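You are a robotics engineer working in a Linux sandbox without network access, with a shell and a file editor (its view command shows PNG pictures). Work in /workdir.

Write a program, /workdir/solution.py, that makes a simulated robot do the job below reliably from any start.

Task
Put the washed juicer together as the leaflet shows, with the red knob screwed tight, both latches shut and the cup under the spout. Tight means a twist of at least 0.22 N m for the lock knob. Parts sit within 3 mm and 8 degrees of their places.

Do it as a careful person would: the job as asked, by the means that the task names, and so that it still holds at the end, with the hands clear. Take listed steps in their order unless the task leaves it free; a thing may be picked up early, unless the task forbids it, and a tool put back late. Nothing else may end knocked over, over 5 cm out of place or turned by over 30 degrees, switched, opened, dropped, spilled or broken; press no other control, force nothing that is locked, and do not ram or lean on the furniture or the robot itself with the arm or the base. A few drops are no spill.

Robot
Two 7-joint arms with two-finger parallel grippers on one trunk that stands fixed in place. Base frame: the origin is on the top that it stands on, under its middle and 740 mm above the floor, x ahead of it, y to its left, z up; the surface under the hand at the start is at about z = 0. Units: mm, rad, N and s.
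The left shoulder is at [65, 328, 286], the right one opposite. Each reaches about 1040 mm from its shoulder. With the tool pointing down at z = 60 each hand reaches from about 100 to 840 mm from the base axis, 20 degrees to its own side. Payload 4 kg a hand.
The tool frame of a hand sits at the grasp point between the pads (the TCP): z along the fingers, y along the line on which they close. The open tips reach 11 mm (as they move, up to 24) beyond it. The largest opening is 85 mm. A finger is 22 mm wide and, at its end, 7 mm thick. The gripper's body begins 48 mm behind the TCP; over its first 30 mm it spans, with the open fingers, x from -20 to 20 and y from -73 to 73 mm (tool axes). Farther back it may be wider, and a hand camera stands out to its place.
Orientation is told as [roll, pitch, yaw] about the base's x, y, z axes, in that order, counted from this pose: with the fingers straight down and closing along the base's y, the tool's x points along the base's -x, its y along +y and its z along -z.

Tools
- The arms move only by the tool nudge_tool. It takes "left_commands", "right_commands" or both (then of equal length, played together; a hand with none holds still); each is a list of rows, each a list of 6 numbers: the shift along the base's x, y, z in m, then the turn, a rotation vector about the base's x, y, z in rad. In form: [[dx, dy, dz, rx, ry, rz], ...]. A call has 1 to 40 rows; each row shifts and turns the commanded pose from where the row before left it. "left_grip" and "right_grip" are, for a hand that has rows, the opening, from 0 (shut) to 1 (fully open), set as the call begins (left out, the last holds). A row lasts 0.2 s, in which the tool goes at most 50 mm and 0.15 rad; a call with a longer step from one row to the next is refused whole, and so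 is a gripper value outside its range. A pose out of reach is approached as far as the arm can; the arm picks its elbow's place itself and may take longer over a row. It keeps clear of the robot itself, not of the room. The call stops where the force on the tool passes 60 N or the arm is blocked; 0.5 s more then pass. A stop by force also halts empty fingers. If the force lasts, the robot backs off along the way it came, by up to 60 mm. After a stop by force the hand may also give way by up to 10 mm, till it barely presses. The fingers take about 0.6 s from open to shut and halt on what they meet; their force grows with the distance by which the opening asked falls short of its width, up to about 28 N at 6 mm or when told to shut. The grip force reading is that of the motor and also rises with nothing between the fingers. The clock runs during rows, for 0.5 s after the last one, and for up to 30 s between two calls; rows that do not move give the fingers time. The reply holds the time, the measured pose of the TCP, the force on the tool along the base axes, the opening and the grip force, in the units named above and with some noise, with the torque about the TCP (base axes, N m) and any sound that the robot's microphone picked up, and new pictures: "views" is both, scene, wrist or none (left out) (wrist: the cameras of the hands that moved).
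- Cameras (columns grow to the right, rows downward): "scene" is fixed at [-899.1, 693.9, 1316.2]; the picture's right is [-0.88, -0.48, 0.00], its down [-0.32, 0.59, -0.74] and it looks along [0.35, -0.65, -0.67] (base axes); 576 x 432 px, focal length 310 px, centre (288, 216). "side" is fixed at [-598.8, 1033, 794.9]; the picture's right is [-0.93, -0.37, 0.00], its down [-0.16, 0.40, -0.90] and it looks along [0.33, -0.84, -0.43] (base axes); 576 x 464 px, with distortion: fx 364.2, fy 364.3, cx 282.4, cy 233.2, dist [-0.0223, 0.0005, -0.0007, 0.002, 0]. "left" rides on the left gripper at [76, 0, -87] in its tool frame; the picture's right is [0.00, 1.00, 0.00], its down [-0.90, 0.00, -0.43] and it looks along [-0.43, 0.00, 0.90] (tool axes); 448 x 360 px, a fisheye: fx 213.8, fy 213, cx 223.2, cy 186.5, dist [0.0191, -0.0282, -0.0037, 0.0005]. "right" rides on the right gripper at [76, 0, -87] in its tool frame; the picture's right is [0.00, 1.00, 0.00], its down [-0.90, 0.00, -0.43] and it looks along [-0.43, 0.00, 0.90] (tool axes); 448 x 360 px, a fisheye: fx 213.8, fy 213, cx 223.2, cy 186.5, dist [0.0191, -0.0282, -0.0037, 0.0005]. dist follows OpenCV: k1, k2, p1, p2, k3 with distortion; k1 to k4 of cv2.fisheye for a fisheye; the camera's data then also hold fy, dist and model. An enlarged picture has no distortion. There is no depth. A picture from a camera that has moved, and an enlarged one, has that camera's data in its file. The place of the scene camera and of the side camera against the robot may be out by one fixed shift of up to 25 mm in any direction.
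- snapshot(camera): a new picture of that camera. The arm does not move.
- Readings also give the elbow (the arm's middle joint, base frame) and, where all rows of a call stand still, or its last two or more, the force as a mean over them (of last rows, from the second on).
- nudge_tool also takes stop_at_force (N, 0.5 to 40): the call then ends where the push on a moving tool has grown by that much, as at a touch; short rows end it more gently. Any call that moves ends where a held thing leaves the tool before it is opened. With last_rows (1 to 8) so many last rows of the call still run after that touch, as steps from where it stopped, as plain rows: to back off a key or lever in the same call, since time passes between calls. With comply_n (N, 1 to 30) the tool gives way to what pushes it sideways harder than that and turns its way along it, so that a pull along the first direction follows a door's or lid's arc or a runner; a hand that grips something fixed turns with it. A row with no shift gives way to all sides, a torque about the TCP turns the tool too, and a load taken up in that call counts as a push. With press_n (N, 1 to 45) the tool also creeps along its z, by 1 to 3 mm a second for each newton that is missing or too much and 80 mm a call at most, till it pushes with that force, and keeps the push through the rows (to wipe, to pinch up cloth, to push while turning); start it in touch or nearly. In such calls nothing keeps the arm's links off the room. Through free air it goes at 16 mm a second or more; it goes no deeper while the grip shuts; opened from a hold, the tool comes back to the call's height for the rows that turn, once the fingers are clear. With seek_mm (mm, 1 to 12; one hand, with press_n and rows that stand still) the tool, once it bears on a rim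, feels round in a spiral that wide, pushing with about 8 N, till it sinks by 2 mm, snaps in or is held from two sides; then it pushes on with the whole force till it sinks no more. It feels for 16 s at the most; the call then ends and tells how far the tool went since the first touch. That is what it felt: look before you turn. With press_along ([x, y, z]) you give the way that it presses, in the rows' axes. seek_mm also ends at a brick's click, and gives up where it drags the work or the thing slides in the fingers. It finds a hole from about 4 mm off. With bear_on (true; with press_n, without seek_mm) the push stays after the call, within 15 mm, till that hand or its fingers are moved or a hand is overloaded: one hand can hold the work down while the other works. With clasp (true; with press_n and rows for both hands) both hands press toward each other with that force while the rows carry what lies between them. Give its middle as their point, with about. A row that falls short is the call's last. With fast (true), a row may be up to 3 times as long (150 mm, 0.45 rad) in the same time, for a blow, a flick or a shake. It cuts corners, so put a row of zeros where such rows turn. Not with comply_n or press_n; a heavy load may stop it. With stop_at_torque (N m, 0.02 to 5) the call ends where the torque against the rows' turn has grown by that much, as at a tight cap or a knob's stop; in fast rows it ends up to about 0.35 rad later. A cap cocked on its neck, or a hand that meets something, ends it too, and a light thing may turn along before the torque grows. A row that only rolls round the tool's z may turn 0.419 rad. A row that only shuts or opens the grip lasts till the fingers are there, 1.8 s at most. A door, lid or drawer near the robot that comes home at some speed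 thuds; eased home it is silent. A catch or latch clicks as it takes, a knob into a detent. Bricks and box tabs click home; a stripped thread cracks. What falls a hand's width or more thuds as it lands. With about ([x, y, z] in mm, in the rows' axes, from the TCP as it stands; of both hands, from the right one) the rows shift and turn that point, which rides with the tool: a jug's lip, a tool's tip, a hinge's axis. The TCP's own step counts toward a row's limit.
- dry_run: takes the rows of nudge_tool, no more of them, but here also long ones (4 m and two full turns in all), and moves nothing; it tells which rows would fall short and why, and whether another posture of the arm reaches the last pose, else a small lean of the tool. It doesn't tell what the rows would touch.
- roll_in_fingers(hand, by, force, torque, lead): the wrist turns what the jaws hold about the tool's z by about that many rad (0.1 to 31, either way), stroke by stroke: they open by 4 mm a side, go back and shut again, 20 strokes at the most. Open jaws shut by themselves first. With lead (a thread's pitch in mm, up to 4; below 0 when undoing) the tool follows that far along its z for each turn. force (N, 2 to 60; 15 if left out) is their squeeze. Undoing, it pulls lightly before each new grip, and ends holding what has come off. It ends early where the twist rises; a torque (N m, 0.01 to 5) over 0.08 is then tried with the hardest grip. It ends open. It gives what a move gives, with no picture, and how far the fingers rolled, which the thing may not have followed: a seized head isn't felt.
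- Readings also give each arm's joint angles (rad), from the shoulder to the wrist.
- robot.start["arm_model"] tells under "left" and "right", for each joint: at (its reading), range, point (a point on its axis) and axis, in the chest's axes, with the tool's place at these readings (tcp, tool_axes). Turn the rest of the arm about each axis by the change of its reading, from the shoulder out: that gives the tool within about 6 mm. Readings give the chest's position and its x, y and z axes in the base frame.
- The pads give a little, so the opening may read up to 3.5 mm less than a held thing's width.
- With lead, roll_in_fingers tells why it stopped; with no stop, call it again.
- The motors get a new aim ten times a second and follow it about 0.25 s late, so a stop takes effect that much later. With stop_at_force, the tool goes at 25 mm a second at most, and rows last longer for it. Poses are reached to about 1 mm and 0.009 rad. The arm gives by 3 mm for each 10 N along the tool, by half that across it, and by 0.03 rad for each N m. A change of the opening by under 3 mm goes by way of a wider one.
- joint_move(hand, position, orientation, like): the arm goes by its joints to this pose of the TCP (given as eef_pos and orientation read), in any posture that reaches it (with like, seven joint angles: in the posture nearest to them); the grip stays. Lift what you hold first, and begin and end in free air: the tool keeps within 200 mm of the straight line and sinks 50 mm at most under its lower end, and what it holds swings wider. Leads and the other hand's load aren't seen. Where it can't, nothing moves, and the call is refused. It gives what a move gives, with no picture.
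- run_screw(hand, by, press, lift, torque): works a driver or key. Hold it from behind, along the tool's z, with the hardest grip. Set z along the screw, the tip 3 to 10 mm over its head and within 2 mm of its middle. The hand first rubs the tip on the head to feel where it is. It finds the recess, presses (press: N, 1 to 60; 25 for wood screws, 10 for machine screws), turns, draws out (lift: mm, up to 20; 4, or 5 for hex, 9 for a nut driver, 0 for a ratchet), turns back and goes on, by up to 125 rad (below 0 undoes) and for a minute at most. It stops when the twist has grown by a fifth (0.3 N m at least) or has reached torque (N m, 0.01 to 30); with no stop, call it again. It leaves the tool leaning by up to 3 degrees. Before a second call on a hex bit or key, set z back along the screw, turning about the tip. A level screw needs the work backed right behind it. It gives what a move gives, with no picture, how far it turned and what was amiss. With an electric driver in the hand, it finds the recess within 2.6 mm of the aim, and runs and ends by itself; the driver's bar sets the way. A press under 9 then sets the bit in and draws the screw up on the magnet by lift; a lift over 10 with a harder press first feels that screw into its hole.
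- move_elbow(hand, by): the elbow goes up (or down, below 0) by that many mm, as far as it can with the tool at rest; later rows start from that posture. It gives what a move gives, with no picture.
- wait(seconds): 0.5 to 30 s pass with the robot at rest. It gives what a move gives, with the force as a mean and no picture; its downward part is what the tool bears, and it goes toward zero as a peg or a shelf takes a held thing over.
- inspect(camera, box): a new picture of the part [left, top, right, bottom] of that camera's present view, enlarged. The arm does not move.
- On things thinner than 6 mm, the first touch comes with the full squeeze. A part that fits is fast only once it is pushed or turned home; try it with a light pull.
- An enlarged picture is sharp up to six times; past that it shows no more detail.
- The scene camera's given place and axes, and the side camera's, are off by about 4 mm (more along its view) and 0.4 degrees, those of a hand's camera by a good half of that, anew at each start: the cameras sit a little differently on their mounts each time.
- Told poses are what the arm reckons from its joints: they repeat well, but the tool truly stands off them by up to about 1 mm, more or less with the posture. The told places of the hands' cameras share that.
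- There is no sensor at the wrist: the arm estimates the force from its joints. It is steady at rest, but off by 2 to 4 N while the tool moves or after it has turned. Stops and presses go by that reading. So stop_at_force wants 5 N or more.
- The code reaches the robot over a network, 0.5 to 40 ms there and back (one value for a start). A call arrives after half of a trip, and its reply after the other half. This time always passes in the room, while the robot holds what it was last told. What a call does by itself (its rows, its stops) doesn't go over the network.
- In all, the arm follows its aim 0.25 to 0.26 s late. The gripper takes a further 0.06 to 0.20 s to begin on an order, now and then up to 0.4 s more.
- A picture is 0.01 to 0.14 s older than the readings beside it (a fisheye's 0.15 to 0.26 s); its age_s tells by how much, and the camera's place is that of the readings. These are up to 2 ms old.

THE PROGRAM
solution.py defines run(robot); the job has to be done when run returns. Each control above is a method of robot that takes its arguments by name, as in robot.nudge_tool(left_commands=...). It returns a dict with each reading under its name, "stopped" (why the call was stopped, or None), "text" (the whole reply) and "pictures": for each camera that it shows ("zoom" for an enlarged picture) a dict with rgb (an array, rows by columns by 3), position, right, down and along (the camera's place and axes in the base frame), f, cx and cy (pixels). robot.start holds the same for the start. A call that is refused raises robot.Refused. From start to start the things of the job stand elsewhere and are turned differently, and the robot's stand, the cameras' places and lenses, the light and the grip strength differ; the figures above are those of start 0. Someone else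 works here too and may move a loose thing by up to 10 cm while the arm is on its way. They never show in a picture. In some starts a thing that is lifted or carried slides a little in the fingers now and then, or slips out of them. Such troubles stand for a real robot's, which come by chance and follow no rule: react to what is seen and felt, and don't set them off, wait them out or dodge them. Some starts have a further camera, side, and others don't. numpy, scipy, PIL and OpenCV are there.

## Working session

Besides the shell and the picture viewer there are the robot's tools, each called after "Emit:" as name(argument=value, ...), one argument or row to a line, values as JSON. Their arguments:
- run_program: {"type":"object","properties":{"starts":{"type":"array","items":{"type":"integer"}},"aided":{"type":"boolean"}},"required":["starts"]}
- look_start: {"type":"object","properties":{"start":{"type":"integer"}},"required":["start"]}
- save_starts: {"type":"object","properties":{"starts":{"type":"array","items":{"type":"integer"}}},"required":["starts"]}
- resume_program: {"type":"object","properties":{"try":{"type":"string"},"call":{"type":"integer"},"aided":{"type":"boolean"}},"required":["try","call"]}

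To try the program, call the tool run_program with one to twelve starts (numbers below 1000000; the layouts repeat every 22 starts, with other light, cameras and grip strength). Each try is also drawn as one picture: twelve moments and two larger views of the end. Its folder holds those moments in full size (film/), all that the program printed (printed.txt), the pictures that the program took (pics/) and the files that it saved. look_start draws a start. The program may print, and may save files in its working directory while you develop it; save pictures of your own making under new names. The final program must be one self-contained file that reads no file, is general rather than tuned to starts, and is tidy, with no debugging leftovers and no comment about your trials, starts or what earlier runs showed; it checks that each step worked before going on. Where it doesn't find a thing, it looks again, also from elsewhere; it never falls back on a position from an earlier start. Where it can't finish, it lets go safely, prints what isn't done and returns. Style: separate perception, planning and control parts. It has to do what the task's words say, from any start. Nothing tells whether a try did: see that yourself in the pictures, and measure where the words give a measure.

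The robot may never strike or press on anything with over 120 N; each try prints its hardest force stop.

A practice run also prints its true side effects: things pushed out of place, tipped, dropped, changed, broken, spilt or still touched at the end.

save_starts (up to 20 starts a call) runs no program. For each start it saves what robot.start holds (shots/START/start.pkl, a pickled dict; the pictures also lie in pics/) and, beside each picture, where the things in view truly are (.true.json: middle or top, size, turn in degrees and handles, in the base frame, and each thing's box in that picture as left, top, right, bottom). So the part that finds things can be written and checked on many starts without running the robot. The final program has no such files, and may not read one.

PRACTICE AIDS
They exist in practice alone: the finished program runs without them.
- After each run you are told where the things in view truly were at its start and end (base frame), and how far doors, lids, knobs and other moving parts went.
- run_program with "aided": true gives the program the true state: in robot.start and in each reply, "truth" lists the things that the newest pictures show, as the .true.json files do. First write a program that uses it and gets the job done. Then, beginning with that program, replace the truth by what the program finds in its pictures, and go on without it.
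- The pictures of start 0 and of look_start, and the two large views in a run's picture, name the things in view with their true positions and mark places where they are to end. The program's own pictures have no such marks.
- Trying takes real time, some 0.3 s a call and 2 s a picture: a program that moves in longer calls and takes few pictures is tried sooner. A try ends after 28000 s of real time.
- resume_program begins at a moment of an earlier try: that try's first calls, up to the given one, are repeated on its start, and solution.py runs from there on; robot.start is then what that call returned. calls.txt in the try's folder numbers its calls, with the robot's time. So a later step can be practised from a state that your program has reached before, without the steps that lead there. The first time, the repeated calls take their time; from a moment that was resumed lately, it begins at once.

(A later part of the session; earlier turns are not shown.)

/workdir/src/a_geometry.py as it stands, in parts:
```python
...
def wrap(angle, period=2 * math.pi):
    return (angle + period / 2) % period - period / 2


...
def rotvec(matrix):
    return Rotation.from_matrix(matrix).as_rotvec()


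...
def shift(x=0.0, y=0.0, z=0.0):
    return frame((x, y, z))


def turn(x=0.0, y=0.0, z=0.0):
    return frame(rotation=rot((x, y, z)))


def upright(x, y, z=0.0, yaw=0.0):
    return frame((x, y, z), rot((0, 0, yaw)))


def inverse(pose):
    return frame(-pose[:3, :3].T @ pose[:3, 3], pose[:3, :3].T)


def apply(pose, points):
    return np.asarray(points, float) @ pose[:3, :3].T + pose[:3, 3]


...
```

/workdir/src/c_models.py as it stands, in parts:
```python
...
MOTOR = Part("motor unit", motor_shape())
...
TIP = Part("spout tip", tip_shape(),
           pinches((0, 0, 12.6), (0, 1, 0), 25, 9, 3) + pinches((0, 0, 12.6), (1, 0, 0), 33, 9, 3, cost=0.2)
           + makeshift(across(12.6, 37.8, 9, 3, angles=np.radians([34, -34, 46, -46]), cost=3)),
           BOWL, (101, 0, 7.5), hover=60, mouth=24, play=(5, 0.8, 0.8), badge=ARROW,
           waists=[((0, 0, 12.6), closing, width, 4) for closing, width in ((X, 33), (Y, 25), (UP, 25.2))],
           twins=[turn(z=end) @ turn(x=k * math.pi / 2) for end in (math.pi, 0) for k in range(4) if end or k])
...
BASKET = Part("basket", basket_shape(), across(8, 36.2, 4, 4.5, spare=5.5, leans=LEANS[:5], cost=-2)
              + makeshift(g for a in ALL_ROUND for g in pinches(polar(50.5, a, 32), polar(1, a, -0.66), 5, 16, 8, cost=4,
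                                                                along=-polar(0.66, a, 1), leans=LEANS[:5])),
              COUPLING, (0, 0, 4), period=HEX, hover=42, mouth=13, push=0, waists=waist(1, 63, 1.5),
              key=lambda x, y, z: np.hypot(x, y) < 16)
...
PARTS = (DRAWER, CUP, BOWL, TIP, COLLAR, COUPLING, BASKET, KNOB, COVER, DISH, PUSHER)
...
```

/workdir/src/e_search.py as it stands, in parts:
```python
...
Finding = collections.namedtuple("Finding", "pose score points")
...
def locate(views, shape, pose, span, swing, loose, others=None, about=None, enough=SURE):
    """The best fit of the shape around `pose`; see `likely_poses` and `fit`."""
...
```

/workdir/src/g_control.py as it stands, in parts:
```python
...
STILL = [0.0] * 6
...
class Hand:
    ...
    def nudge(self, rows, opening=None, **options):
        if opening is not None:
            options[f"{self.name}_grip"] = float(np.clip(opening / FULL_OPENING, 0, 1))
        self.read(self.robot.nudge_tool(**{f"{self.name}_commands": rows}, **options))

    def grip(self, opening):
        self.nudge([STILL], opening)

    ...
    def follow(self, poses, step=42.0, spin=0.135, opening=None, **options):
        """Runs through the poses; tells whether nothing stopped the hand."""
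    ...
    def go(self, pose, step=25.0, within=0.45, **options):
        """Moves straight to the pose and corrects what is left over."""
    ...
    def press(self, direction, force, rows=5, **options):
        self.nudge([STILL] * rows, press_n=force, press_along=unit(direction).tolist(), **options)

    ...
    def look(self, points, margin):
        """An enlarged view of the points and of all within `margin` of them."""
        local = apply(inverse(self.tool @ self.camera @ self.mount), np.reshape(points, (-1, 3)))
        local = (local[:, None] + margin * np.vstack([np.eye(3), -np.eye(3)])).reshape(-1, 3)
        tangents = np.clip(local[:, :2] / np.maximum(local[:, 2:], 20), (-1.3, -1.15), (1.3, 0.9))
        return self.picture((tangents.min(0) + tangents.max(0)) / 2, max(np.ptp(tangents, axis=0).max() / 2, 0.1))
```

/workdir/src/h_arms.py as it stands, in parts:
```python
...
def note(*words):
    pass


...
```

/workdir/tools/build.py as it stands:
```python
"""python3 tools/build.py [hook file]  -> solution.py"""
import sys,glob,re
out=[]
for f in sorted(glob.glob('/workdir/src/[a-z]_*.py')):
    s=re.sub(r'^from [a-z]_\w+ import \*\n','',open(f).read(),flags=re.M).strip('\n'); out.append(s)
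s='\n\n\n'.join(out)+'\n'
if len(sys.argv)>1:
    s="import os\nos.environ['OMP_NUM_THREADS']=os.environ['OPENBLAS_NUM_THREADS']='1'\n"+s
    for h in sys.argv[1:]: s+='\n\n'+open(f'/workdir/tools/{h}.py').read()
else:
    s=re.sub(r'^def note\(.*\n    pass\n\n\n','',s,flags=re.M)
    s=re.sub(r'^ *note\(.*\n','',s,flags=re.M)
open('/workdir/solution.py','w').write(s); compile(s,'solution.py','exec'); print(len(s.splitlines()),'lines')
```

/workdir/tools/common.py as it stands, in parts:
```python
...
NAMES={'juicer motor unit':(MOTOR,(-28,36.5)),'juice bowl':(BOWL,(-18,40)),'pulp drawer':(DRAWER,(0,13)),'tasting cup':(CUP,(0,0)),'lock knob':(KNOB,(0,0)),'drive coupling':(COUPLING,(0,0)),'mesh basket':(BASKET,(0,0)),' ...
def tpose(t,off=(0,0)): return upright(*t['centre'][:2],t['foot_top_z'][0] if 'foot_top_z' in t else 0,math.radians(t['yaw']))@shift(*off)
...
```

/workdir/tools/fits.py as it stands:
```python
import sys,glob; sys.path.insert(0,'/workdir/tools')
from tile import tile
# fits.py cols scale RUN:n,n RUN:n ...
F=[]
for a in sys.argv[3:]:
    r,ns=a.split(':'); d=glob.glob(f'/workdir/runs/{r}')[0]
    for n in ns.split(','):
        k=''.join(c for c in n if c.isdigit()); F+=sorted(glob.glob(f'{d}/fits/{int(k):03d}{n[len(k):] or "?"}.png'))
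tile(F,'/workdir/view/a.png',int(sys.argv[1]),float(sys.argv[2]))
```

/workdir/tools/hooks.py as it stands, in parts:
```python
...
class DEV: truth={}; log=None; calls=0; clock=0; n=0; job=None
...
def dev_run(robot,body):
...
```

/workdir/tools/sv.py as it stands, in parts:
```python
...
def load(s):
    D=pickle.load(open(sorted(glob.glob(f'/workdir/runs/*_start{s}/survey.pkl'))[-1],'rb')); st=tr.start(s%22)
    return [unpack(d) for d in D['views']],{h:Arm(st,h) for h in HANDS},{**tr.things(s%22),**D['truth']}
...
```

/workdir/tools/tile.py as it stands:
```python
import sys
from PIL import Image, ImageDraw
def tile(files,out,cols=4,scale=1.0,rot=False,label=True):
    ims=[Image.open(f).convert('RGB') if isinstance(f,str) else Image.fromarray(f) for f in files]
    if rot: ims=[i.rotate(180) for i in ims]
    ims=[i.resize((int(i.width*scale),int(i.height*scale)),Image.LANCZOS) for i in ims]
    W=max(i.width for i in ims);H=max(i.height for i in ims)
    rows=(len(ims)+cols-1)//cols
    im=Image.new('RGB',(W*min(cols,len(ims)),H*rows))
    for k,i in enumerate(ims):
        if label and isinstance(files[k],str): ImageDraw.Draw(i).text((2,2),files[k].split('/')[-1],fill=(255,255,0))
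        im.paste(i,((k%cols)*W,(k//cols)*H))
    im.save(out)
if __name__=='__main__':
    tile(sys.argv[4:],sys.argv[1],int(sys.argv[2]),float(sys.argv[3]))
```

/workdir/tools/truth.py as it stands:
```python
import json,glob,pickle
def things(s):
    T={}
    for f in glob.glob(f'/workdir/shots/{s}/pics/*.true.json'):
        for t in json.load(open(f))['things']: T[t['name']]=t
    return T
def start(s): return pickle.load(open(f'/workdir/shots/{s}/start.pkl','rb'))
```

```bash
cd /workdir/tools; cat > tt.py <<'E'
import sys,pickle,glob
for r in sys.argv[2:]:
    out=[];last=None
    for f in sorted(glob.glob(f'/workdir/runs/{r}/fits/*.pkl')):
        T=pickle.load(open(f,'rb'))['truth']; t=T.get(sys.argv[1])
        if t and t['centre'][2]>100 and t['call']!=last: last=t['call']; out.append(f"{t['call']}:{t['tilt']}")
    print(r,' '.join(out)); 
print(t)
E
python3 tt.py "spout tip" 026_start105 026_start110 026_start116 026_start119 023_start68 025_start102 027_start129 027_start123| cut -c1-700; grep "^TRUTH" ../runs/026_start105/log.txt | cut -c7- | python3 -c "
import json,sys
T=json.load(sys.stdin)
for k,t in T.items(): print(k,{a:b for a,b in t.items() if a not in('name','box')})" | cut -c1-260; ls ../runs/026_start105 ../runs/026_start105/film | head -60
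```

```text
026_start105 174:0 177:1 179:1 190:7 195:1 197:6 201:7 204:6 206:2 215:4 221:8 223:9 229:8 232:8 234:6 242:9 246:8 248:8 253:8 256:8 258:8 264:8 266:8 269:8 271:8 280:8 284:8 286:8 291:8 294:8 296:8 310:9 313:9 315:9 320:9 323:9 325:9 335:9 339:9 348:9 356:9 358:9 364:9 367:9 369:9 378:9 384:9 386:9 391:9 394:9 396:9 406:9
026_start110 154:0 157:0 159:0 169:1 174:1 176:1 180:1 183:1 185:1 195:1 200:1 202:1 206:1 209:1 211:1 221:1 225:1 227:1 232:1 235:1 237:1 246:1 250:1 252:1 256:1 258:1 264:1 268:1 270:1 274:1 277:1 279:1 293:4 296:4 298:4 303:4 305:4 307:4 309:4 311:4 320:5 324:5 333:5 343:5 345:5 349:5 352:5 354:5 363:5 366:5 368:5 375:5 378:5 380:5 388:5
026_start116 212:0 215:1 217:1 227:1 232:1 234:1 239:1 242:1 244:1 252:0 266:0 271:0 273:0 277:0 280:0 282:0 292:0 297:0 299:0 303:0 306:0 308:0 316:0 321:0 323:0 330:0 334:0 340:0 344:0 346:0 351:0 354:0 356:0 370:1 374:1 376:1 380:1 383:1 385:1 395:1 399:0 408:1 416:3 418:3 424:3 427:3 429:3 438:2 441:2 443:2 449:2 452:2 454:2 464:2
026_start119 139:1 142:1 144:1 154:0 159:4 161:1 165:6 168:8 170:4 178:4 183:4 185:8 189:7 192:6 194:6 202:6 206:6 208:6 213:6 216:6 218:6 227:6 231:6 233:6 239:6 242:6 248:6 252:6 254:6 259:6 262:6 264:6 278:9 297:9 300:9 305:9 308:9 310:9 320:9 325:9 334:9 354:9 359:9 361:9 368:9 372:9 374:9 383:9 389:9 391:9 395:9 398:9 400:9 410:9
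023_start68 215:1 219:0 221:0 231:0 236:0 238:0 243:0 246:0 248:0 258:0 263:0 265:0 269:0 272:0 274:0 284:0 288:0 290:0 297:0 300:0 302:0 310:0 314:0 316:0 321:0 324:0 326:0 339:0 343:0 345:0 350:0 353:0 355:0 364:1 369:1 378:1 387:1 389:0 393:1 396:2 398:1 407:0 410:0 412:0 419:0 422:0 424:0 434:0
025_start102 143:0 146:1 148:1 158:0 163:0 165:0 170:0 173:0 175:0 185:0 189:0 191:0 195:0 198:0 200:0 208:0 212:0 214:0 221:0 224:0 226:0 235:0 249:0 253:0 255:0 260:0 263:0 265:0 279:0 282:0 284:0 288:0 291:0 293:0 297:0 299:0 309:0 313:0 322:0 330:1 332:1 336:1 339:1 341:1 350:1 356:1 358:1 364:1 367:1 369:1 379:0
027_start129 191:1 194:0 196:0 204:0 206:0 208:0 210:0 220:1 225:8 227:8 229:0 231:0 241:4 339:5 364:5 368:5 372:5 399:5 403:5 419:5 422:5 424:5 444:5 447:5
027_start123 185:1 205:0 207:1 209:1 220:8 225:7 227:4 232:7 235:2 237:8 247:6 255:8 257:7 262:8 265:6 267:6 277:8 280:8 282:8 307:8 309:8 314:8 317:8 319:8 328:8 332:8 336:8 342:8 345:8 347:8 361:9 366:9 368:9 372:9 375:9 377:9 387:9 391:9 400:9 409:9 411:9 433:9 435:9 440:9 443:9 445:9 454:9 460:9 462:9 468:9 471:9 473:9 483:9
{'name': 'spout tip', 'centre': [467.0, -96.0, 114.0], 'size': [33.0, 25.0, 25.0], 'yaw': -5.0, 'tilt': 9, 'foot_top_z': [100.0, 129.0], 'call': 483}
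juicer motor unit {'centre': [368.0, -233.0, 72.0], 'size': [230.0, 231.0, 144.0], 'yaw': -86.0, 'tilt': 0, 'foot_top_z': [0.0, 144.0], 'call': 407}
pulp drawer {'centre': [278.0, -212.0, 49.0], 'size': [80.0, 90.0, 78.0], 'yaw': -86.0, 'tilt': 0, 'foot_top_z': [10.0, 88.0], 'handles': [[244.0, -214.0, 58.0]], 'call': 407}
juice bowl {'centre': [364.0, -224.0, 118.0], 'size': [180.0, 224.0, 45.0], 'yaw': -86.0, 'tilt': 0, 'foot_top_z': [95.0, 140.0], 'handles': [[358.0, -135.0, 131.0]], 'call': 407}
seal collar {'centre': [403.0, -203.0, 106.0], 'size': [56.0, 56.0, 15.0], 'yaw': 138.0, 'tilt': 0, 'foot_top_z': [98.0, 113.0], 'call': 407}
drive coupling {'centre': [403.0, -203.0, 122.0], 'size': [38.0, 39.0, 16.0], 'yaw': -25.0, 'tilt': 0, 'foot_top_z': [114.0, 130.0], 'call': 407}
mesh basket {'centre': [404.0, -203.0, 137.0], 'size': [108.0, 108.0, 38.0], 'yaw': -86.0, 'tilt': 0, 'foot_top_z': [118.0, 156.0], 'handles': [[400.0, -151.0, 152.0]], 'call': 407}
juicer cover {'centre': [363.0, -206.0, 174.0], 'size': [160.0, 224.0, 80.0], 'yaw': -86.0, 'tilt': 0, 'foot_top_z': [134.0, 214.0], 'handles': [[403.0, -203.0, 190.0]], 'call': 407}
feed dish {'centre': [404.0, -202.0, 213.0], 'size': [110.0, 110.0, 30.0], 'yaw': -107.0, 'tilt': 0, 'foot_top_z': [198.0, 228.0], 'handles': [[419.0, -152.0, 222.0]], 'call': 407}
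food pusher {'centre': [404.0, -203.0, 205.0], 'size': [58.0, 58.0, 86.0], 'yaw': -64.0, 'tilt': 0, 'foot_top_z': [162.0, 248.0], 'call': 407}
spout tip {'centre': [411.0, -304.0, 114.0], 'size': [33.0, 25.0, 25.0], 'yaw': -85.0, 'tilt': 9, 'foot_top_z': [100.0, 129.0], 'call': 407}
tasting cup {'centre': [411.0, -309.0, 48.0], 'size': [57.0, 57.0, 80.0], 'yaw': -25.0, 'tilt': 0, 'foot_top_z': [8.0, 88.0], 'call': 407}
lock knob {'centre': [403.0, -203.0, 141.0], 'size': [28.0, 28.0, 22.0], 'yaw': -173.0, 'tilt': 0, 'foot_top_z': [130.0, 152.0], 'call': 407}
right lid latch {'centre': [341.0, -291.0, 115.0], 'handles': [[341.0, -293.0, 150.0]], 'moves': 'turns', 'axis': [1.0, 0.07, 0.0], 'pivot': [340.0, -290.0, 50.0], 'now': 0.0, 'shut_open': [0.0, 30.0], 'call': 406}
juicer leaflet {'centre': [645.0, -341.0, 133.0], 'size': [420.0, 193.0, 265.0], 'yaw': -89.0, 'tilt': 0, 'foot_top_z': [0.0, 265.0], 'call': 406}
left lid latch {'centre': [330.0, -123.0, 115.0], 'handles': [[329.0, -121.0, 150.0]], 'moves': 'turns', 'axis': [-1.0, -0.07, 0.0], 'pivot': [330.0, -124.0, 50.0], 'now': 0.0, 'shut_open': [0.0, 30.0], 'call': 406}
crank {'centre': [249.0, 394.0, 13.0], 'size': [82.0, 26.0, 121.0], 'yaw': -90.0, 'tilt': 90, 'foot_top_z': [0.0, 26.0], 'handles': [[252.0, 427.0, 13.0]], 'call': 391}
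thumb nut {'centre': [195.0, 541.0, 8.0], 'size': [26.0, 26.0, 16.0], 'yaw': -90.0, 'tilt': 0, 'foot_top_z': [0.0, 16.0], 'call': 407}
bridge bar {'centre': [195.0, 743.0, 8.0], 'size': [20.0, 92.0, 15.0], 'yaw': 0.0, 'tilt': 0, 'foot_top_z': [0.0, 15.0], 'call': 407}
cane trough {'centre': [500.0, 450.0, 12.0], 'size': [164.0, 70.0, 24.0], 'yaw': -90.0, 'tilt': 0, 'foot_top_z': [0.0, 24.0], 'handles': [[500.0, 450.0, 14.0]], 'call': 379}
../runs/026_start105:
calls.txt
film
film.png
fits
log.txt
pics
printed.txt
scan0036.pkl
solution.py

../runs/026_start105/film:
00_0s.png
01_36s.png
02_87s.png
03_122s.png
04_159s.png
05_210s.png
06_252s.png
07_321s.png
08_396s.png
09_559s.png
10_705s.png
11_844s.png
```

```bash
cd /workdir; python3 tools/fits.py 3 1 026_start105:35b,36b,37b 027_start129:37b,41b,45b; ls view | head -40; cat runs/026_start105/calls.txt | sed -n 172,195p | cut -c1-200; grep -h "heard" runs/026_start105/log.txt | cut -c1-60,200-420 | head -20
```

```text
a.png
b.png
layouts.png
leaflet.png
172 314.6 s nudge_tool
173 316.6 s nudge_tool
174 316.6 s inspect
175 321.1 s joint_move
176 323.2 s joint_move
177 323.2 s inspect
178 323.3 s inspect
179 323.3 s inspect
180 325.9 s nudge_tool
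181 329.2 s nudge_tool
182 329.9 s nudge_tool
183 330.6 s nudge_tool
184 333.7 s nudge_tool
185 335.2 s nudge_tool
186 336.6 s nudge_tool
187 337.9 s nudge_tool
188 339.0 s nudge_tool
189 339.0 s inspect
190 339.0 s inspect
191 346.8 s joint_move
192 348.3 s joint_move
193 349.4 s nudge_tool
194 349.4 s inspect
195 349.7 s inspect
      . 341 t737.2 nudge_tool {'left_commands': '24rows sum[24 0.83 0.01 1.07 0.22 0.96 0.21] {"left joints allow a turn about the tool's z of": [3.142, -3.84], 'heard': 'click'}
      . 350 t755.1 nudge_tool {'left_commands': '24rows sum[   0.6  -0.03  1.48  0.02  1.07  0.46] {"left joints allow a turn about the tool's z of": [3.316, -4.363], 'heard': 'click'}
```

View /workdir/view/a.png

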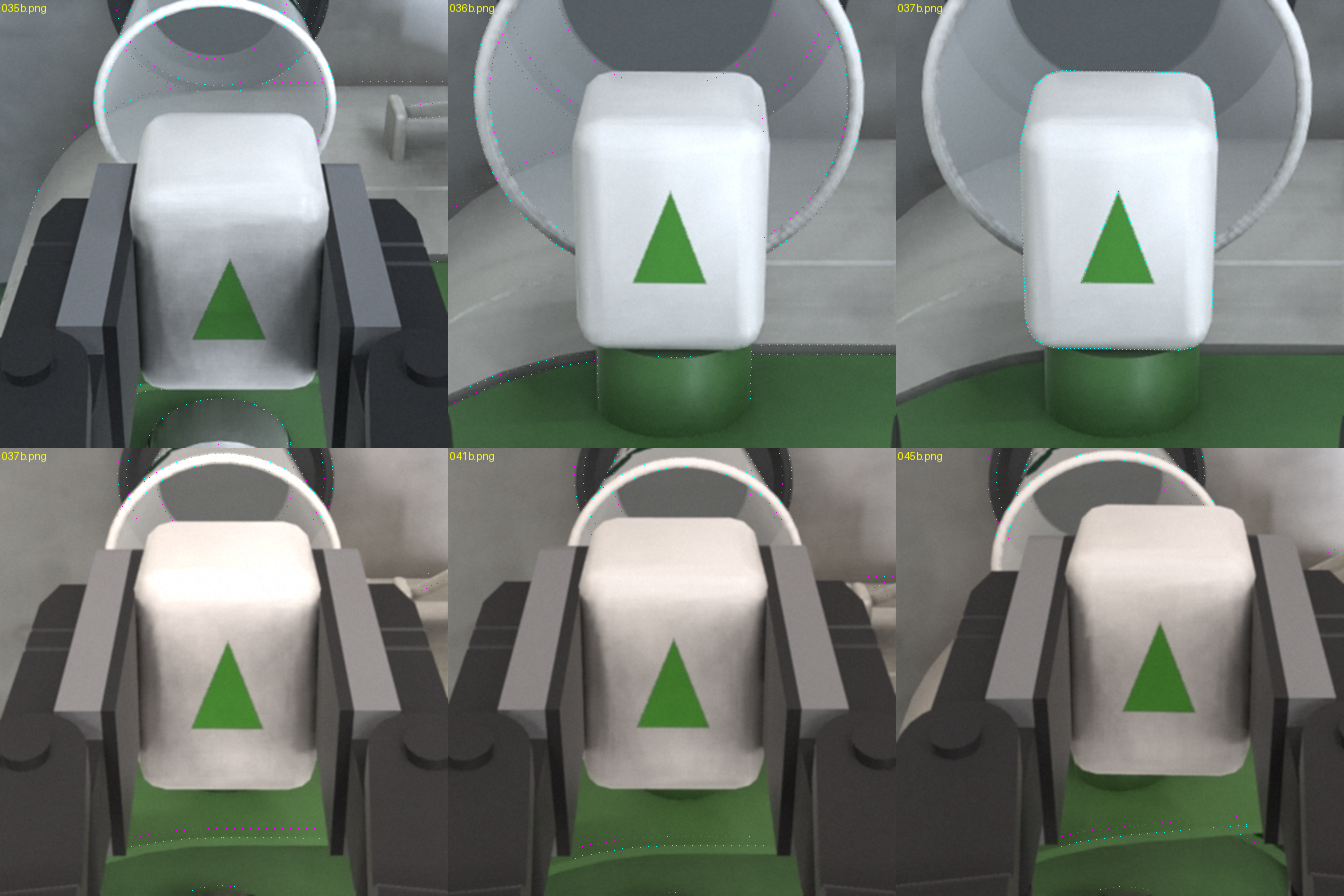

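View /workdir/view/leaflet.png

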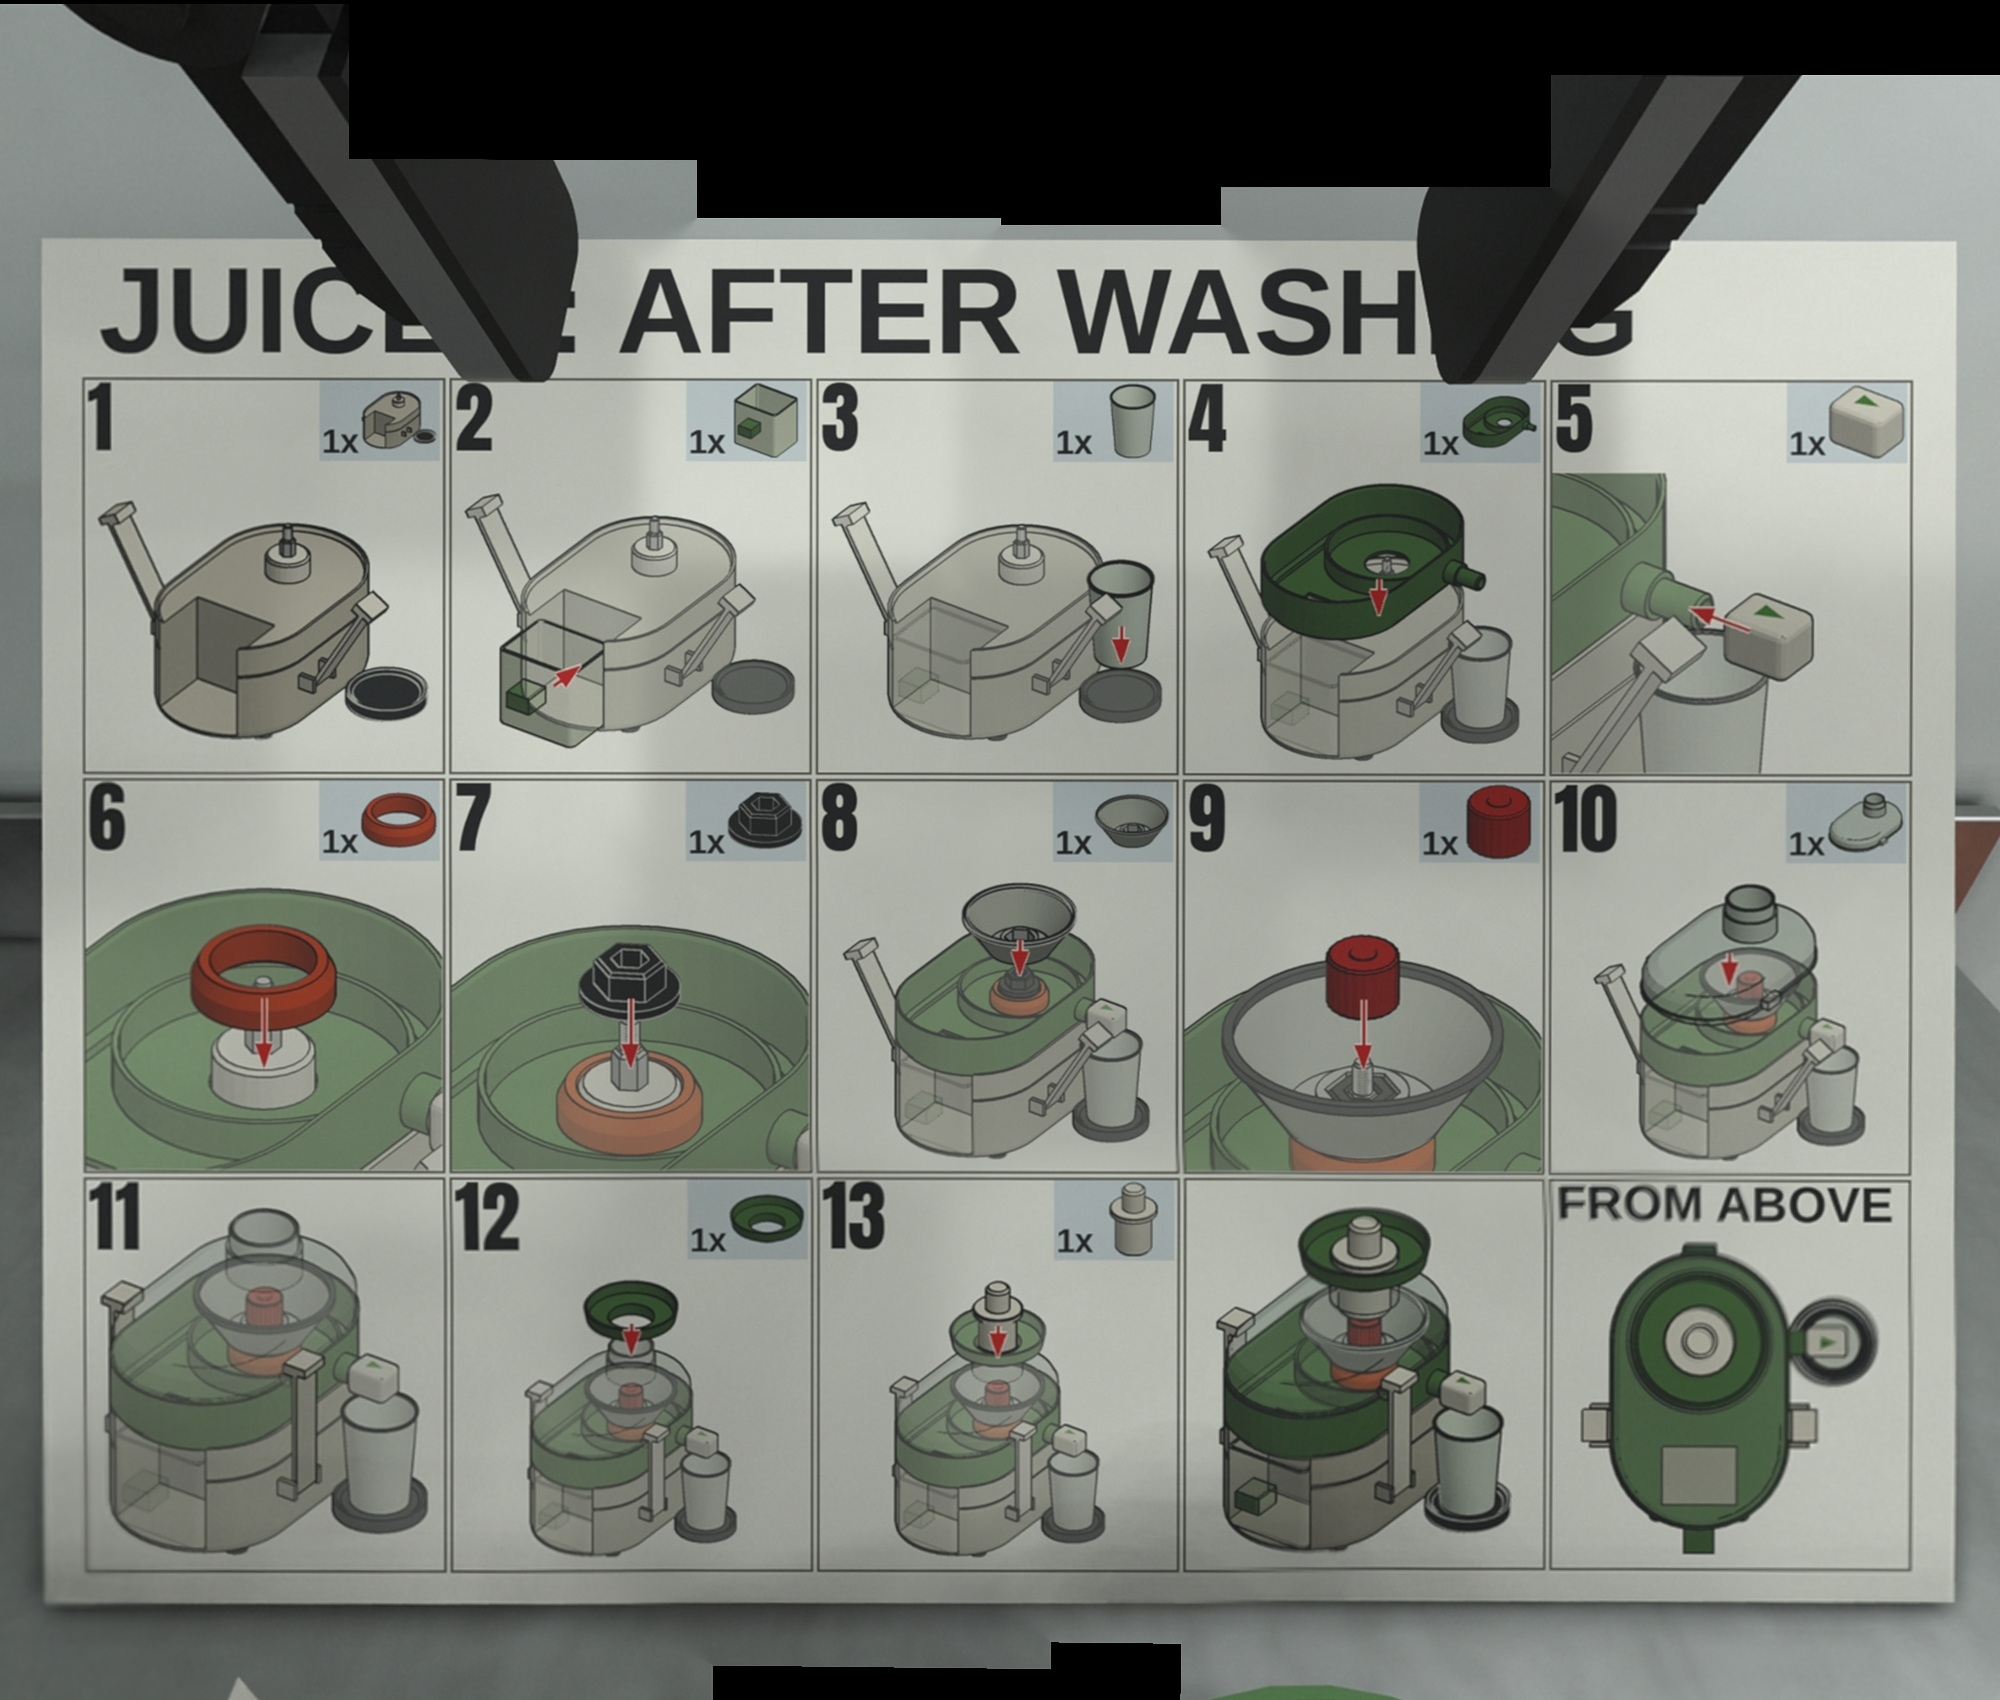

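```bash
cd /workdir; grep -v "^TRUTH" runs/026_start105/log.txt | sed -n '/^      \. 180 /,/^      \. 190 /p' | cut -c1-250; cat tools/x4.py; grep "^TRUTH" runs/026_start105/log.txt | grep -o '"spout tip": {[^}]*}'
```

```text
      . 180 t325.9 nudge_tool {'right_commands': '1rows sum[0.96, 1.0, -0.9, -0.01, -0.01, 0.01]'} p[ 411.9 -333.8  189. ] F[-1.5 -0.6 -2.5] T[-0.16 -0.25 -0.18] w24.8/36.9 q[-0.02  0.26  0.01  1.98 -0.03  0.91 -1.45] {"right joints allow a turn abou
      . 181 t329.2 nudge_tool {'right_commands': '14rows sum[-0.19, 0.35, -60.0, -0.0, 0.01, -0.0]', 'stop_at_force': 12} p[ 411.9 -334.1  128.8] F[ 2.8 -1.5  0.3] T[0.2  0.5  0.27] w24.8/37.3 q[-0.01  0.37  0.02  2.07 -0.03  0.72 -1.45] {"right join
      . 182 t329.9 nudge_tool {'right_commands': '1rows sum[-0.19, 0.65, 0.2, 0.0, -0.0, 0.01]', 'stop_at_force': 12} p[ 411.4 -333.   129.2] F[-2.6  0.  -0.3] T[ 0.11 -0.43 -0.09] w24.8/36.8 q[-0.01  0.37  0.02  2.07 -0.03  0.72 -1.45] {"right joint
      . 183 t330.6 nudge_tool {'right_commands': '1rows sum[0.31, -0.45, -0.2, 0.0, -0.0, -0.0]', 'stop_at_force': 12} p[ 411.5 -333.6  129. ] F[-1.   1.3  0. ] T[-0.2  -0.06 -0.06] w24.8/36.2 q[-0.02  0.37  0.02  2.07 -0.04  0.71 -1.44] {"right join
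      . 184 t333.7 nudge_tool {'right_commands': '13rows sum[-1.79, 33.09, -0.0, -0.0, 0.0, 0.0]', 'stop_at_force': 10} p[ 410.6 -302.   129.5] F[ 0.6 -2.4  0.1] T[-0.2  -0.03  0.11] w24.8/36.6 q[ 0.08  0.37  0.02  2.07 -0.03  0.71 -1.54] {"right joi
[184 t334 c118] in spout tip #35 at[ 410.17 -302.83  102.82] s0.00 n0 err[0.14 0.21 0.32] yaw-0.2 tilt0.2/1 age0 [0.77 0.51 0.47] [ 0.6 -2.4  0.1]  
      . 185 t335.2 nudge_tool {'right_commands': '5rows sum[0.0, 0.0, 0.0, 0.0, 0.0, 0.0]', 'press_n': 12.0, 'press_along': [-0.06, 1.0, 0.0]} p[ 410.6 -301.7  129.6] F[  0.5 -13.5   0.4] T[-0.09  0.12  0.17] w24.8/36.7 q[ 0.09  0.37  0.02  2.07 -0.0
[185 t335 c118] pressed spout tip #35 at[ 410.08 -302.77  102.93] s0.00 n0 err[0.09 0.38 0.43] yaw-0.5 tilt0.7/0 age0 [0.77 0.81 0.57] [  0.5 -13.5   0.4]  
      . 186 t336.6 nudge_tool {'right_commands': '1rows sum[0.0, 0.0, 0.0, 0.0, 0.0, 0.0]', 'right_grip': 0.48} p[ 410.7 -301.9  129.6] F[ 0.7 -1.5  0.1] T[0.12 0.09 0.07] w41.2/0.1 q[ 0.09  0.37  0.02  2.07 -0.02  0.72 -1.56] {"right joints allow a 
      . 187 t337.9 nudge_tool {'right_commands': '4rows sum[0.07, -0.01, 26.0, 0.0, 0.0, 0.0]'} p[ 410.  -295.5  155.4] F[ 2.3  0.1 -1.6] T[0.   0.43 0.06] w41.2/0.1 q[ 0.09  0.31  0.02  2.04 -0.03  0.8  -1.56] {"right joints allow a turn about the t
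      . 188 t339.0 nudge_tool {'right_commands': '3rows sum[0.77, -6.41, 45.2, -0.01, 0.0, -0.0]'} p[ 410.8 -302.2  200.9] F[-0.4 -0.1 -2.1] T[ 0.04 -0.14 -0.01] w41.2/0.0 q[ 0.1   0.24  0.03  1.96 -0.01  0.95 -1.56] {"right joints allow a turn about
      . 189 t339.0 inspect {'camera': 'right', 'box': [147, 126, 346, 327]}  
      . 190 t339.0 inspect {'camera': 'right', 'box': [189, 146, 257, 214]}  
def resumed(job):
    """after a resume: find things with fallen rests enabled, then right the fallen ones"""
    sc,lo,arms=job.scene,job.lookout,job.arms
    T=saved_truth(start_number()%22)
    for name in HANDS: arms.park(arms.use(name))
    for n,t in T.items():
        if n in NAMES: sc.put(NAMES[n][0],tpose(t,NAMES[n][1]))
        elif 'leaflet' in n: sc.things[n]=(LEAFLET.shape,tpose(t))
    for s in (1,-1): sc.put_latch(s,LATCH_OPEN)
    sc.mark_out_table()
    for p in PARTS: sc.take(p)
    try: lo.survey()
    except Lost as e: note('LOST',e)
    for n,(p,o) in NAMES.items():
        t=DEV.truth.get(n)
        note('STATE',p,t and t['centre'],t and t['tilt'],None if sc.pose(p) is None else (apply(sc.pose(p),p.middle),round(math.degrees(tilt_of(sc.pose(p))))))
    for p in PARTS:
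        if sc.pose(p) is None: sc.assembly.append(p.name); sc.put(p,shift(5000))
    for p in PARTS:
        if p.name in sc.assembly or is_upright(sc.pose(p)): continue
        def step():
            if not is_upright(sc.pose(p)): job.assemble(p)
            return is_upright(sc.pose(p))
        try: job.achieve(step); note('RIGHTED',p,Finding(sc.pose(p),0,0))
        except Lost as e: note('LOST',p,e)
    job.withdraw()
TRIES_PER_STEP=4
def run(robot): dev_run(robot,resumed)
"spout tip": {"name": "spout tip", "centre": [411.0, -304.0, 114.0], "size": [33.0, 25.0, 25.0], "yaw": -85.0, "tilt": 9, "foot_top_z": [100.0, 129.0], "call": 407}
```

```bash
cd /workdir; cat > tools/x7.py <<'E'
# practice only: ways of letting the tip go
def roll_of(hand,seat):
    v=hand.look(apply(seat,TIP.box),6); best=Finding(seat,0,0)
    for a in (0,-.12,.12):
        s=seat@shift(*TIP.middle)@turn(x=a)@shift(*-TIP.middle)
        if best.score<.85:
            f=locate([v],TIP.shape,s,3,0,(2,2,.8,.08,.02,.03),about=s@shift(*TIP.middle))
            best=max(best,f,key=lambda f:f.score)
    return math.degrees(rotvec((inverse(seat)@best.pose)[:3,:3])[0]),best.score
def watch(hand,seat,tag,n=6):
    out=[]
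    for k in range(n):
        if k: hand.nudge([STILL]*(1+k%3)) if k<n-1 else hand.robot.wait(seconds=8)
        r,s=roll_of(hand,seat); out.append(f"{r:.1f}/{DEV.truth['spout tip']['tilt']}"+('' if s>.7 else '?'))
    note('RESULT',tag,' '.join(out))
def experiment(job):
    hand=job.arms.hands['right']; tool=hand.tool.copy()
    hand.robot.inspect(camera='right',box=[180,150,270,250])
    seat=upright(410.1,-302.8,102.6,math.radians(-85.6)); inward=-seat[:3,0]
    def away():
        hand.follow([shift(z=25)@tool],10); hand.follow([shift(z=55)@tool],25)
    def A(): hand.grip(41)
    def B(): hand.nudge([STILL]*5,comply_n=1); hand.grip(41)
    def C():
        hand.grip(20); hand.grip(23.2); note('w',hand.width,hand.grip_force); hand.grip(26.4); note('w',hand.width,hand.grip_force); hand.grip(41)
    def D():
        hand.follow([shift(*-inward*1.5)@hand.tool],1); hand.grip(22); note('w',hand.width,hand.grip_force,hand.force); hand.grip(28); hand.grip(41)
    def E():
        hand.grip(22.5); note('w',hand.width,hand.grip_force); hand.follow([shift(z=14)@hand.tool],2); hand.grip(41)
    first=True
    for rep in range(3):
        for style in (A,B,C,D):
            if not first:
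                hand.go(tool@shift(z=-20),within=1); hand.go(tool,5,.5); hand.grip(0); hand.press(inward,12)
            first=False
            note('held',hand.force,DEV.truth['spout tip']['tilt'])
            style(); away(); watch(hand,seat,style.__name__)
def run(robot): dev_run(robot,experiment)
E
python3 tools/build.py hooks x7
```

```text
2688 lines
```

Emit:
resume_program(
  try="026_start105",
  call=185,
  aided=true,
)

```text
start 105: the program ran to its end; ended at 625 s after 248 calls; force stops 0; side effects: none; picture: runs/028_start105/film.png
truly, at the start (base frame, mm): juicer motor unit middle [368.0, -233.0, 72.0], turned -86.0 degrees; pulp drawer middle [133.0, -467.0, 39.0], turned 7.0 degrees; juice bowl middle [415.0, -468.0, 23.0], turned -90.0 degrees; seal collar middle [126.0, -41.0, 8.0], turned 132.0 degrees; drive coupling middle [138.0, -132.0, 8.0], turned -39.0 degrees; mesh basket middle [641.0, 3.0, 19.0], turned -55.0 degrees; juicer cover middle [443.0, 219.0, 40.0], turned -95.0 degrees; feed dish middle [365.0, 8.0, 15.0], turned -162.0 degrees; food pusher middle [106.0, 125.0, 43.0], turned 21.0 degrees; spout tip middle [176.0, 151.0, 13.0], turned -1.0 degrees; tasting cup middle [247.0, -518.0, 40.0], turned -149.0 degrees; lock knob middle [176.0, -253.0, 11.0], turned -178.0 degrees; right lid latch middle [342.0, -324.0, 106.0], turned to 30.0 degrees (shut 0.0, open 30.0); juicer leaflet middle [645.0, -341.0, 133.0], turned -89.0 degrees; left lid latch middle [327.0, -91.0, 106.0], turned to 30.0 degrees (shut 0.0, open 30.0); crank middle [249.0, 394.0, 13.0], turned -90.0 degrees
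truly, at the end (base frame, mm): juicer motor unit middle [369.0, -232.0, 72.0], turned -86.0 degrees; pulp drawer middle [279.0, -212.0, 49.0], turned -86.0 degrees; juice bowl middle [364.0, -222.0, 118.0], turned -85.0 degrees; seal collar middle [126.0, -41.0, 8.0], turned 132.0 degrees; drive coupling middle [138.0, -132.0, 8.0], turned -39.0 degrees; mesh basket middle [641.0, 3.0, 19.0], turned -55.0 degrees; juicer cover middle [443.0, 219.0, 40.0], turned -95.0 degrees; feed dish middle [365.0, 8.0, 15.0], turned -162.0 degrees; food pusher middle [106.0, 125.0, 43.0], turned 21.0 degrees; spout tip middle [411.0, -302.0, 114.0], turned -86.0 degrees; tasting cup middle [412.0, -307.0, 48.0], turned -25.0 degrees; lock knob middle [176.0, -253.0, 11.0], turned -178.0 degrees; right lid latch middle [344.0, -323.0, 106.0], turned to 30.0 degrees (shut 0.0, open 30.0); left lid latch middle [327.0, -90.0, 106.0], turned to 30.0 degrees (shut 0.0, open 30.0); juicer leaflet middle [645.0, -341.0, 133.0], turned -89.0 degrees; thumb nut middle [195.0, 653.0, 8.0], turned -90.0 degrees
truly, parts that move: right lid latch turns from 0 (shut) to 30 (open) degrees: 30 at the start, 30 to 30 on the way, 30 at the end; left lid latch turns from 0 (shut) to 30 (open) degrees: 30 at the start, 30 to 30 on the way, 30 at the end
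clock 625 real 628 cpu 11 mem 155
```

```bash
cd /workdir; grep -v "^      \." runs/028_start105/log.txt | grep -v "^TRUTH" | cut -c1-160
```

```text
[1 t335 c2] held [  0.5 -13.5   0.4] 0
[15 t352 c3] RESULT A -6.1/0 -6.1/5 -6.3/1 -1.0/6 -0.5/4 -1.1/5
[21 t359 c3] held [  1.4 -10.6  -0.2] 2
[36 t376 c3] RESULT B -1.5/1 -1.4/1 -1.4/1 -1.4/1 -1.4/1 -1.4/1
[40 t382 c3] held [ -0.7 -11.8   1.5] 0
[42 t384 c3] w 24.800 4.700
[43 t385 c4] w 26.500 0.100
[57 t401 c5] RESULT C -5.8/8 -4.0/7 -5.5/8 -7.0/4 -8.2/6 -7.5/5
[63 t408 c5] held [ -0.9 -12.2   0.7] 1
[65 t411 c5] w 24.800 9.400 [-1.4 -0.4  0.3]
[80 t428 c5] RESULT D -5.7/6 -5.6/6 -5.6/6 -5.6/6 -5.6/6 -5.6/6
[86 t435 c5] held [  0.  -12.3   0.4] 1
[100 t451 c6] RESULT A 2.1/4 0.3/4 3.4/3 -0.0/1 3.0/0 1.7/0
[104 t457 c6] held [ -0.8 -13.6   2.2] 1
[119 t474 c7] RESULT B -0.8/4 1.5/1 1.0/6 6.1/1 5.6/4 5.8/3
[123 t480 c7] held [  3.  -12.2   1.9] 1
[125 t483 c7] w 24.800 5.000
[126 t484 c7] w 26.800 0.100
[140 t500 c7] RESULT C -0.2/0 -0.2/0 -0.2/0 -0.2/0 -0.2/0 -0.2/0
[144 t505 c7] held [  1.6 -12.2   0.9] 0
[146 t508 c7] w 24.800 9.200 [0.8 1.2 1.6]
[161 t525 c8] RESULT D 0.4/0 0.4/0 0.4/0 0.4/0 0.4/0 0.4/0
[167 t532 c8] held [ -0.3 -12.4   1.9] 1
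[181 t548 c9] RESULT A 2.2/5 0.2/5 3.9/4 2.0/0 4.5/0 2.9/0
[187 t555 c9] held [  1.6 -11.3   1.5] 1
[202 t572 c9] RESULT B -0.3/6 0.4/3 -0.3/6 5.0/6 0.1/6 0.5/5
[206 t578 c9] held [  1.3 -13.2   1.1] 1
[208 t581 c9] w 25.200 4.500
[209 t582 c9] w 26.800 0.000
[223 t598 c10] RESULT C 1.7/2 1.9/2 1.8/2 1.8/2 1.8/2 1.8/2
[229 t605 c10] held [  0.6 -11.3   1.2] 0
[231 t608 c10] w 24.800 9.000 [ 0.2  1.2 -0.4]
[246 t625 c11] RESULT D -2.2/1 -1.4/2 -2.1/2 -0.5/1 -1.8/0 -1.0/1
```

```bash
cd /workdir/tools; cat > endst.py <<'E'
"""true end state against the seats: endst.py 'run glob' [v]"""
from common import *
import glob,json,collections
W=collections.defaultdict(list)
for d in sorted(glob.glob('/workdir/runs/'+sys.argv[1])):
    L=[l for l in open(d+'/log.txt') if l.startswith('TRUTH')]
    if not L: continue
    T=json.loads(L[-1][6:])
    if T['food pusher']['centre'][2]<190: print(d[-12:],'unfinished'); continue
    M=tpose(T['juicer motor unit'],NAMES['juicer motor unit'][1]); P={MOTOR:M}; bad=[]
    for p in PARTS:
        n=[k for k,v in NAMES.items() if v[0] is p][0]; t=T[n]; P[p]=P[p.mate]@p.seat
        c=apply(inverse(M),(upright(*t['centre'],math.radians(t['yaw']))@shift(*NAMES[n][1],-t['size'][2]/2))[:3,3])-apply(inverse(M),P[p][:3,3])
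        ref=T['drive coupling']['yaw'] if p is BASKET else T['juicer motor unit']['yaw']
        y=math.degrees(wrap(math.radians(t['yaw']-ref),p.period)) if p.period else 0
        W[p.name].append([*c,np.linalg.norm(c),t['tilt'],y])
        if np.linalg.norm(c)>2.9 or t['tilt']>5 or abs(y)>5: bad.append(f"{p.name} {np.round(c,1)} t{t['tilt']} y{y:.0f}")
    if len(sys.argv)>2: print(d[-12:],'tip',T['spout tip']['tilt'],[T[k]['now'] for k in T if 'latch' in k],bad)
np.set_printoptions(precision=1,suppress=True,linewidth=200)
for n,v in W.items(): v=np.array(v); print(f'{n:12}',len(v),'mean',v.mean(0),'min',v.min(0),'max',v.max(0))
E
python3 endst.py '02[3567]_*'
```

```text
025_start103 unfinished
025_start105 unfinished
026_start112 unfinished
027_start120 unfinished
027_start121 unfinished
027_start124 unfinished
027_start125 unfinished
027_start128 unfinished
027_start129 unfinished
027_start130 unfinished
pulp drawer  35 mean [0.2 0.2 0.3 1.2 0.  0. ] min [-1.5 -1.5  0.3  0.3  0.  -1. ] max [2.2 1.1 0.3 2.6 0.  1. ]
cup          35 mean [0.4 0.1 0.  1.7 0.  0. ] min [-1.9 -1.9 -0.   0.4  0.   0. ] max [3.7 1.6 0.  3.8 0.  0. ]
bowl         35 mean [ 0.1 -0.1  0.5  0.8  0.   0.1] min [-1.3 -1.3  0.5  0.5  0.  -1. ] max [1.3 0.7 0.5 1.7 0.  1. ]
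spout tip    35 mean [ 0.4 -0.1 -1.   1.4  7.3 -0.1] min [-0.6 -1.8 -1.   1.1  0.  -2. ] max [ 2.   1.7 -1.   2.4  9.   2. ]
seal collar  35 mean [ 0.3 -0.1  0.5  0.9  0.   0. ] min [-1.  -1.   0.5  0.5  0.   0. ] max [1.4 0.8 0.5 1.6 0.  0. ]
coupling     35 mean [ 0.3 -0.   0.   0.7  0.  -0.1] min [-1.  -1.  -0.   0.1  0.  -2. ] max [1.4 1.  0.  1.5 0.  1. ]
basket       35 mean [ 0.1  0.2  0.   1.1  0.  -0. ] min [-1.3 -1.  -0.   0.3  0.  -2. ] max [1.7 1.6 0.  1.8 0.  2. ]
lock knob    35 mean [0.3 0.  0.  0.6 0.  0. ] min [-0.6 -0.8 -0.   0.1  0.   0. ] max [1.4 0.7 0.  1.5 0.  0. ]
cover        35 mean [ 0.2 -0.1  0.   0.9  0.  -0. ] min [-1.1 -1.  -0.   0.1  0.  -1. ] max [1.2 1.  0.  1.4 0.  1. ]
feed dish    35 mean [-0.1  0.2  0.   1.2  0.   0. ] min [-1.6 -2.  -0.   0.3  0.   0. ] max [1.6 1.6 0.  2.6 0.  0. ]
pusher       35 mean [-0.1 -0.1  0.   1.2  0.   0. ] min [-1.6 -2.  -0.   0.3  0.   0. ] max [1.7 1.5 0.  2.1 0.  0. ]
```

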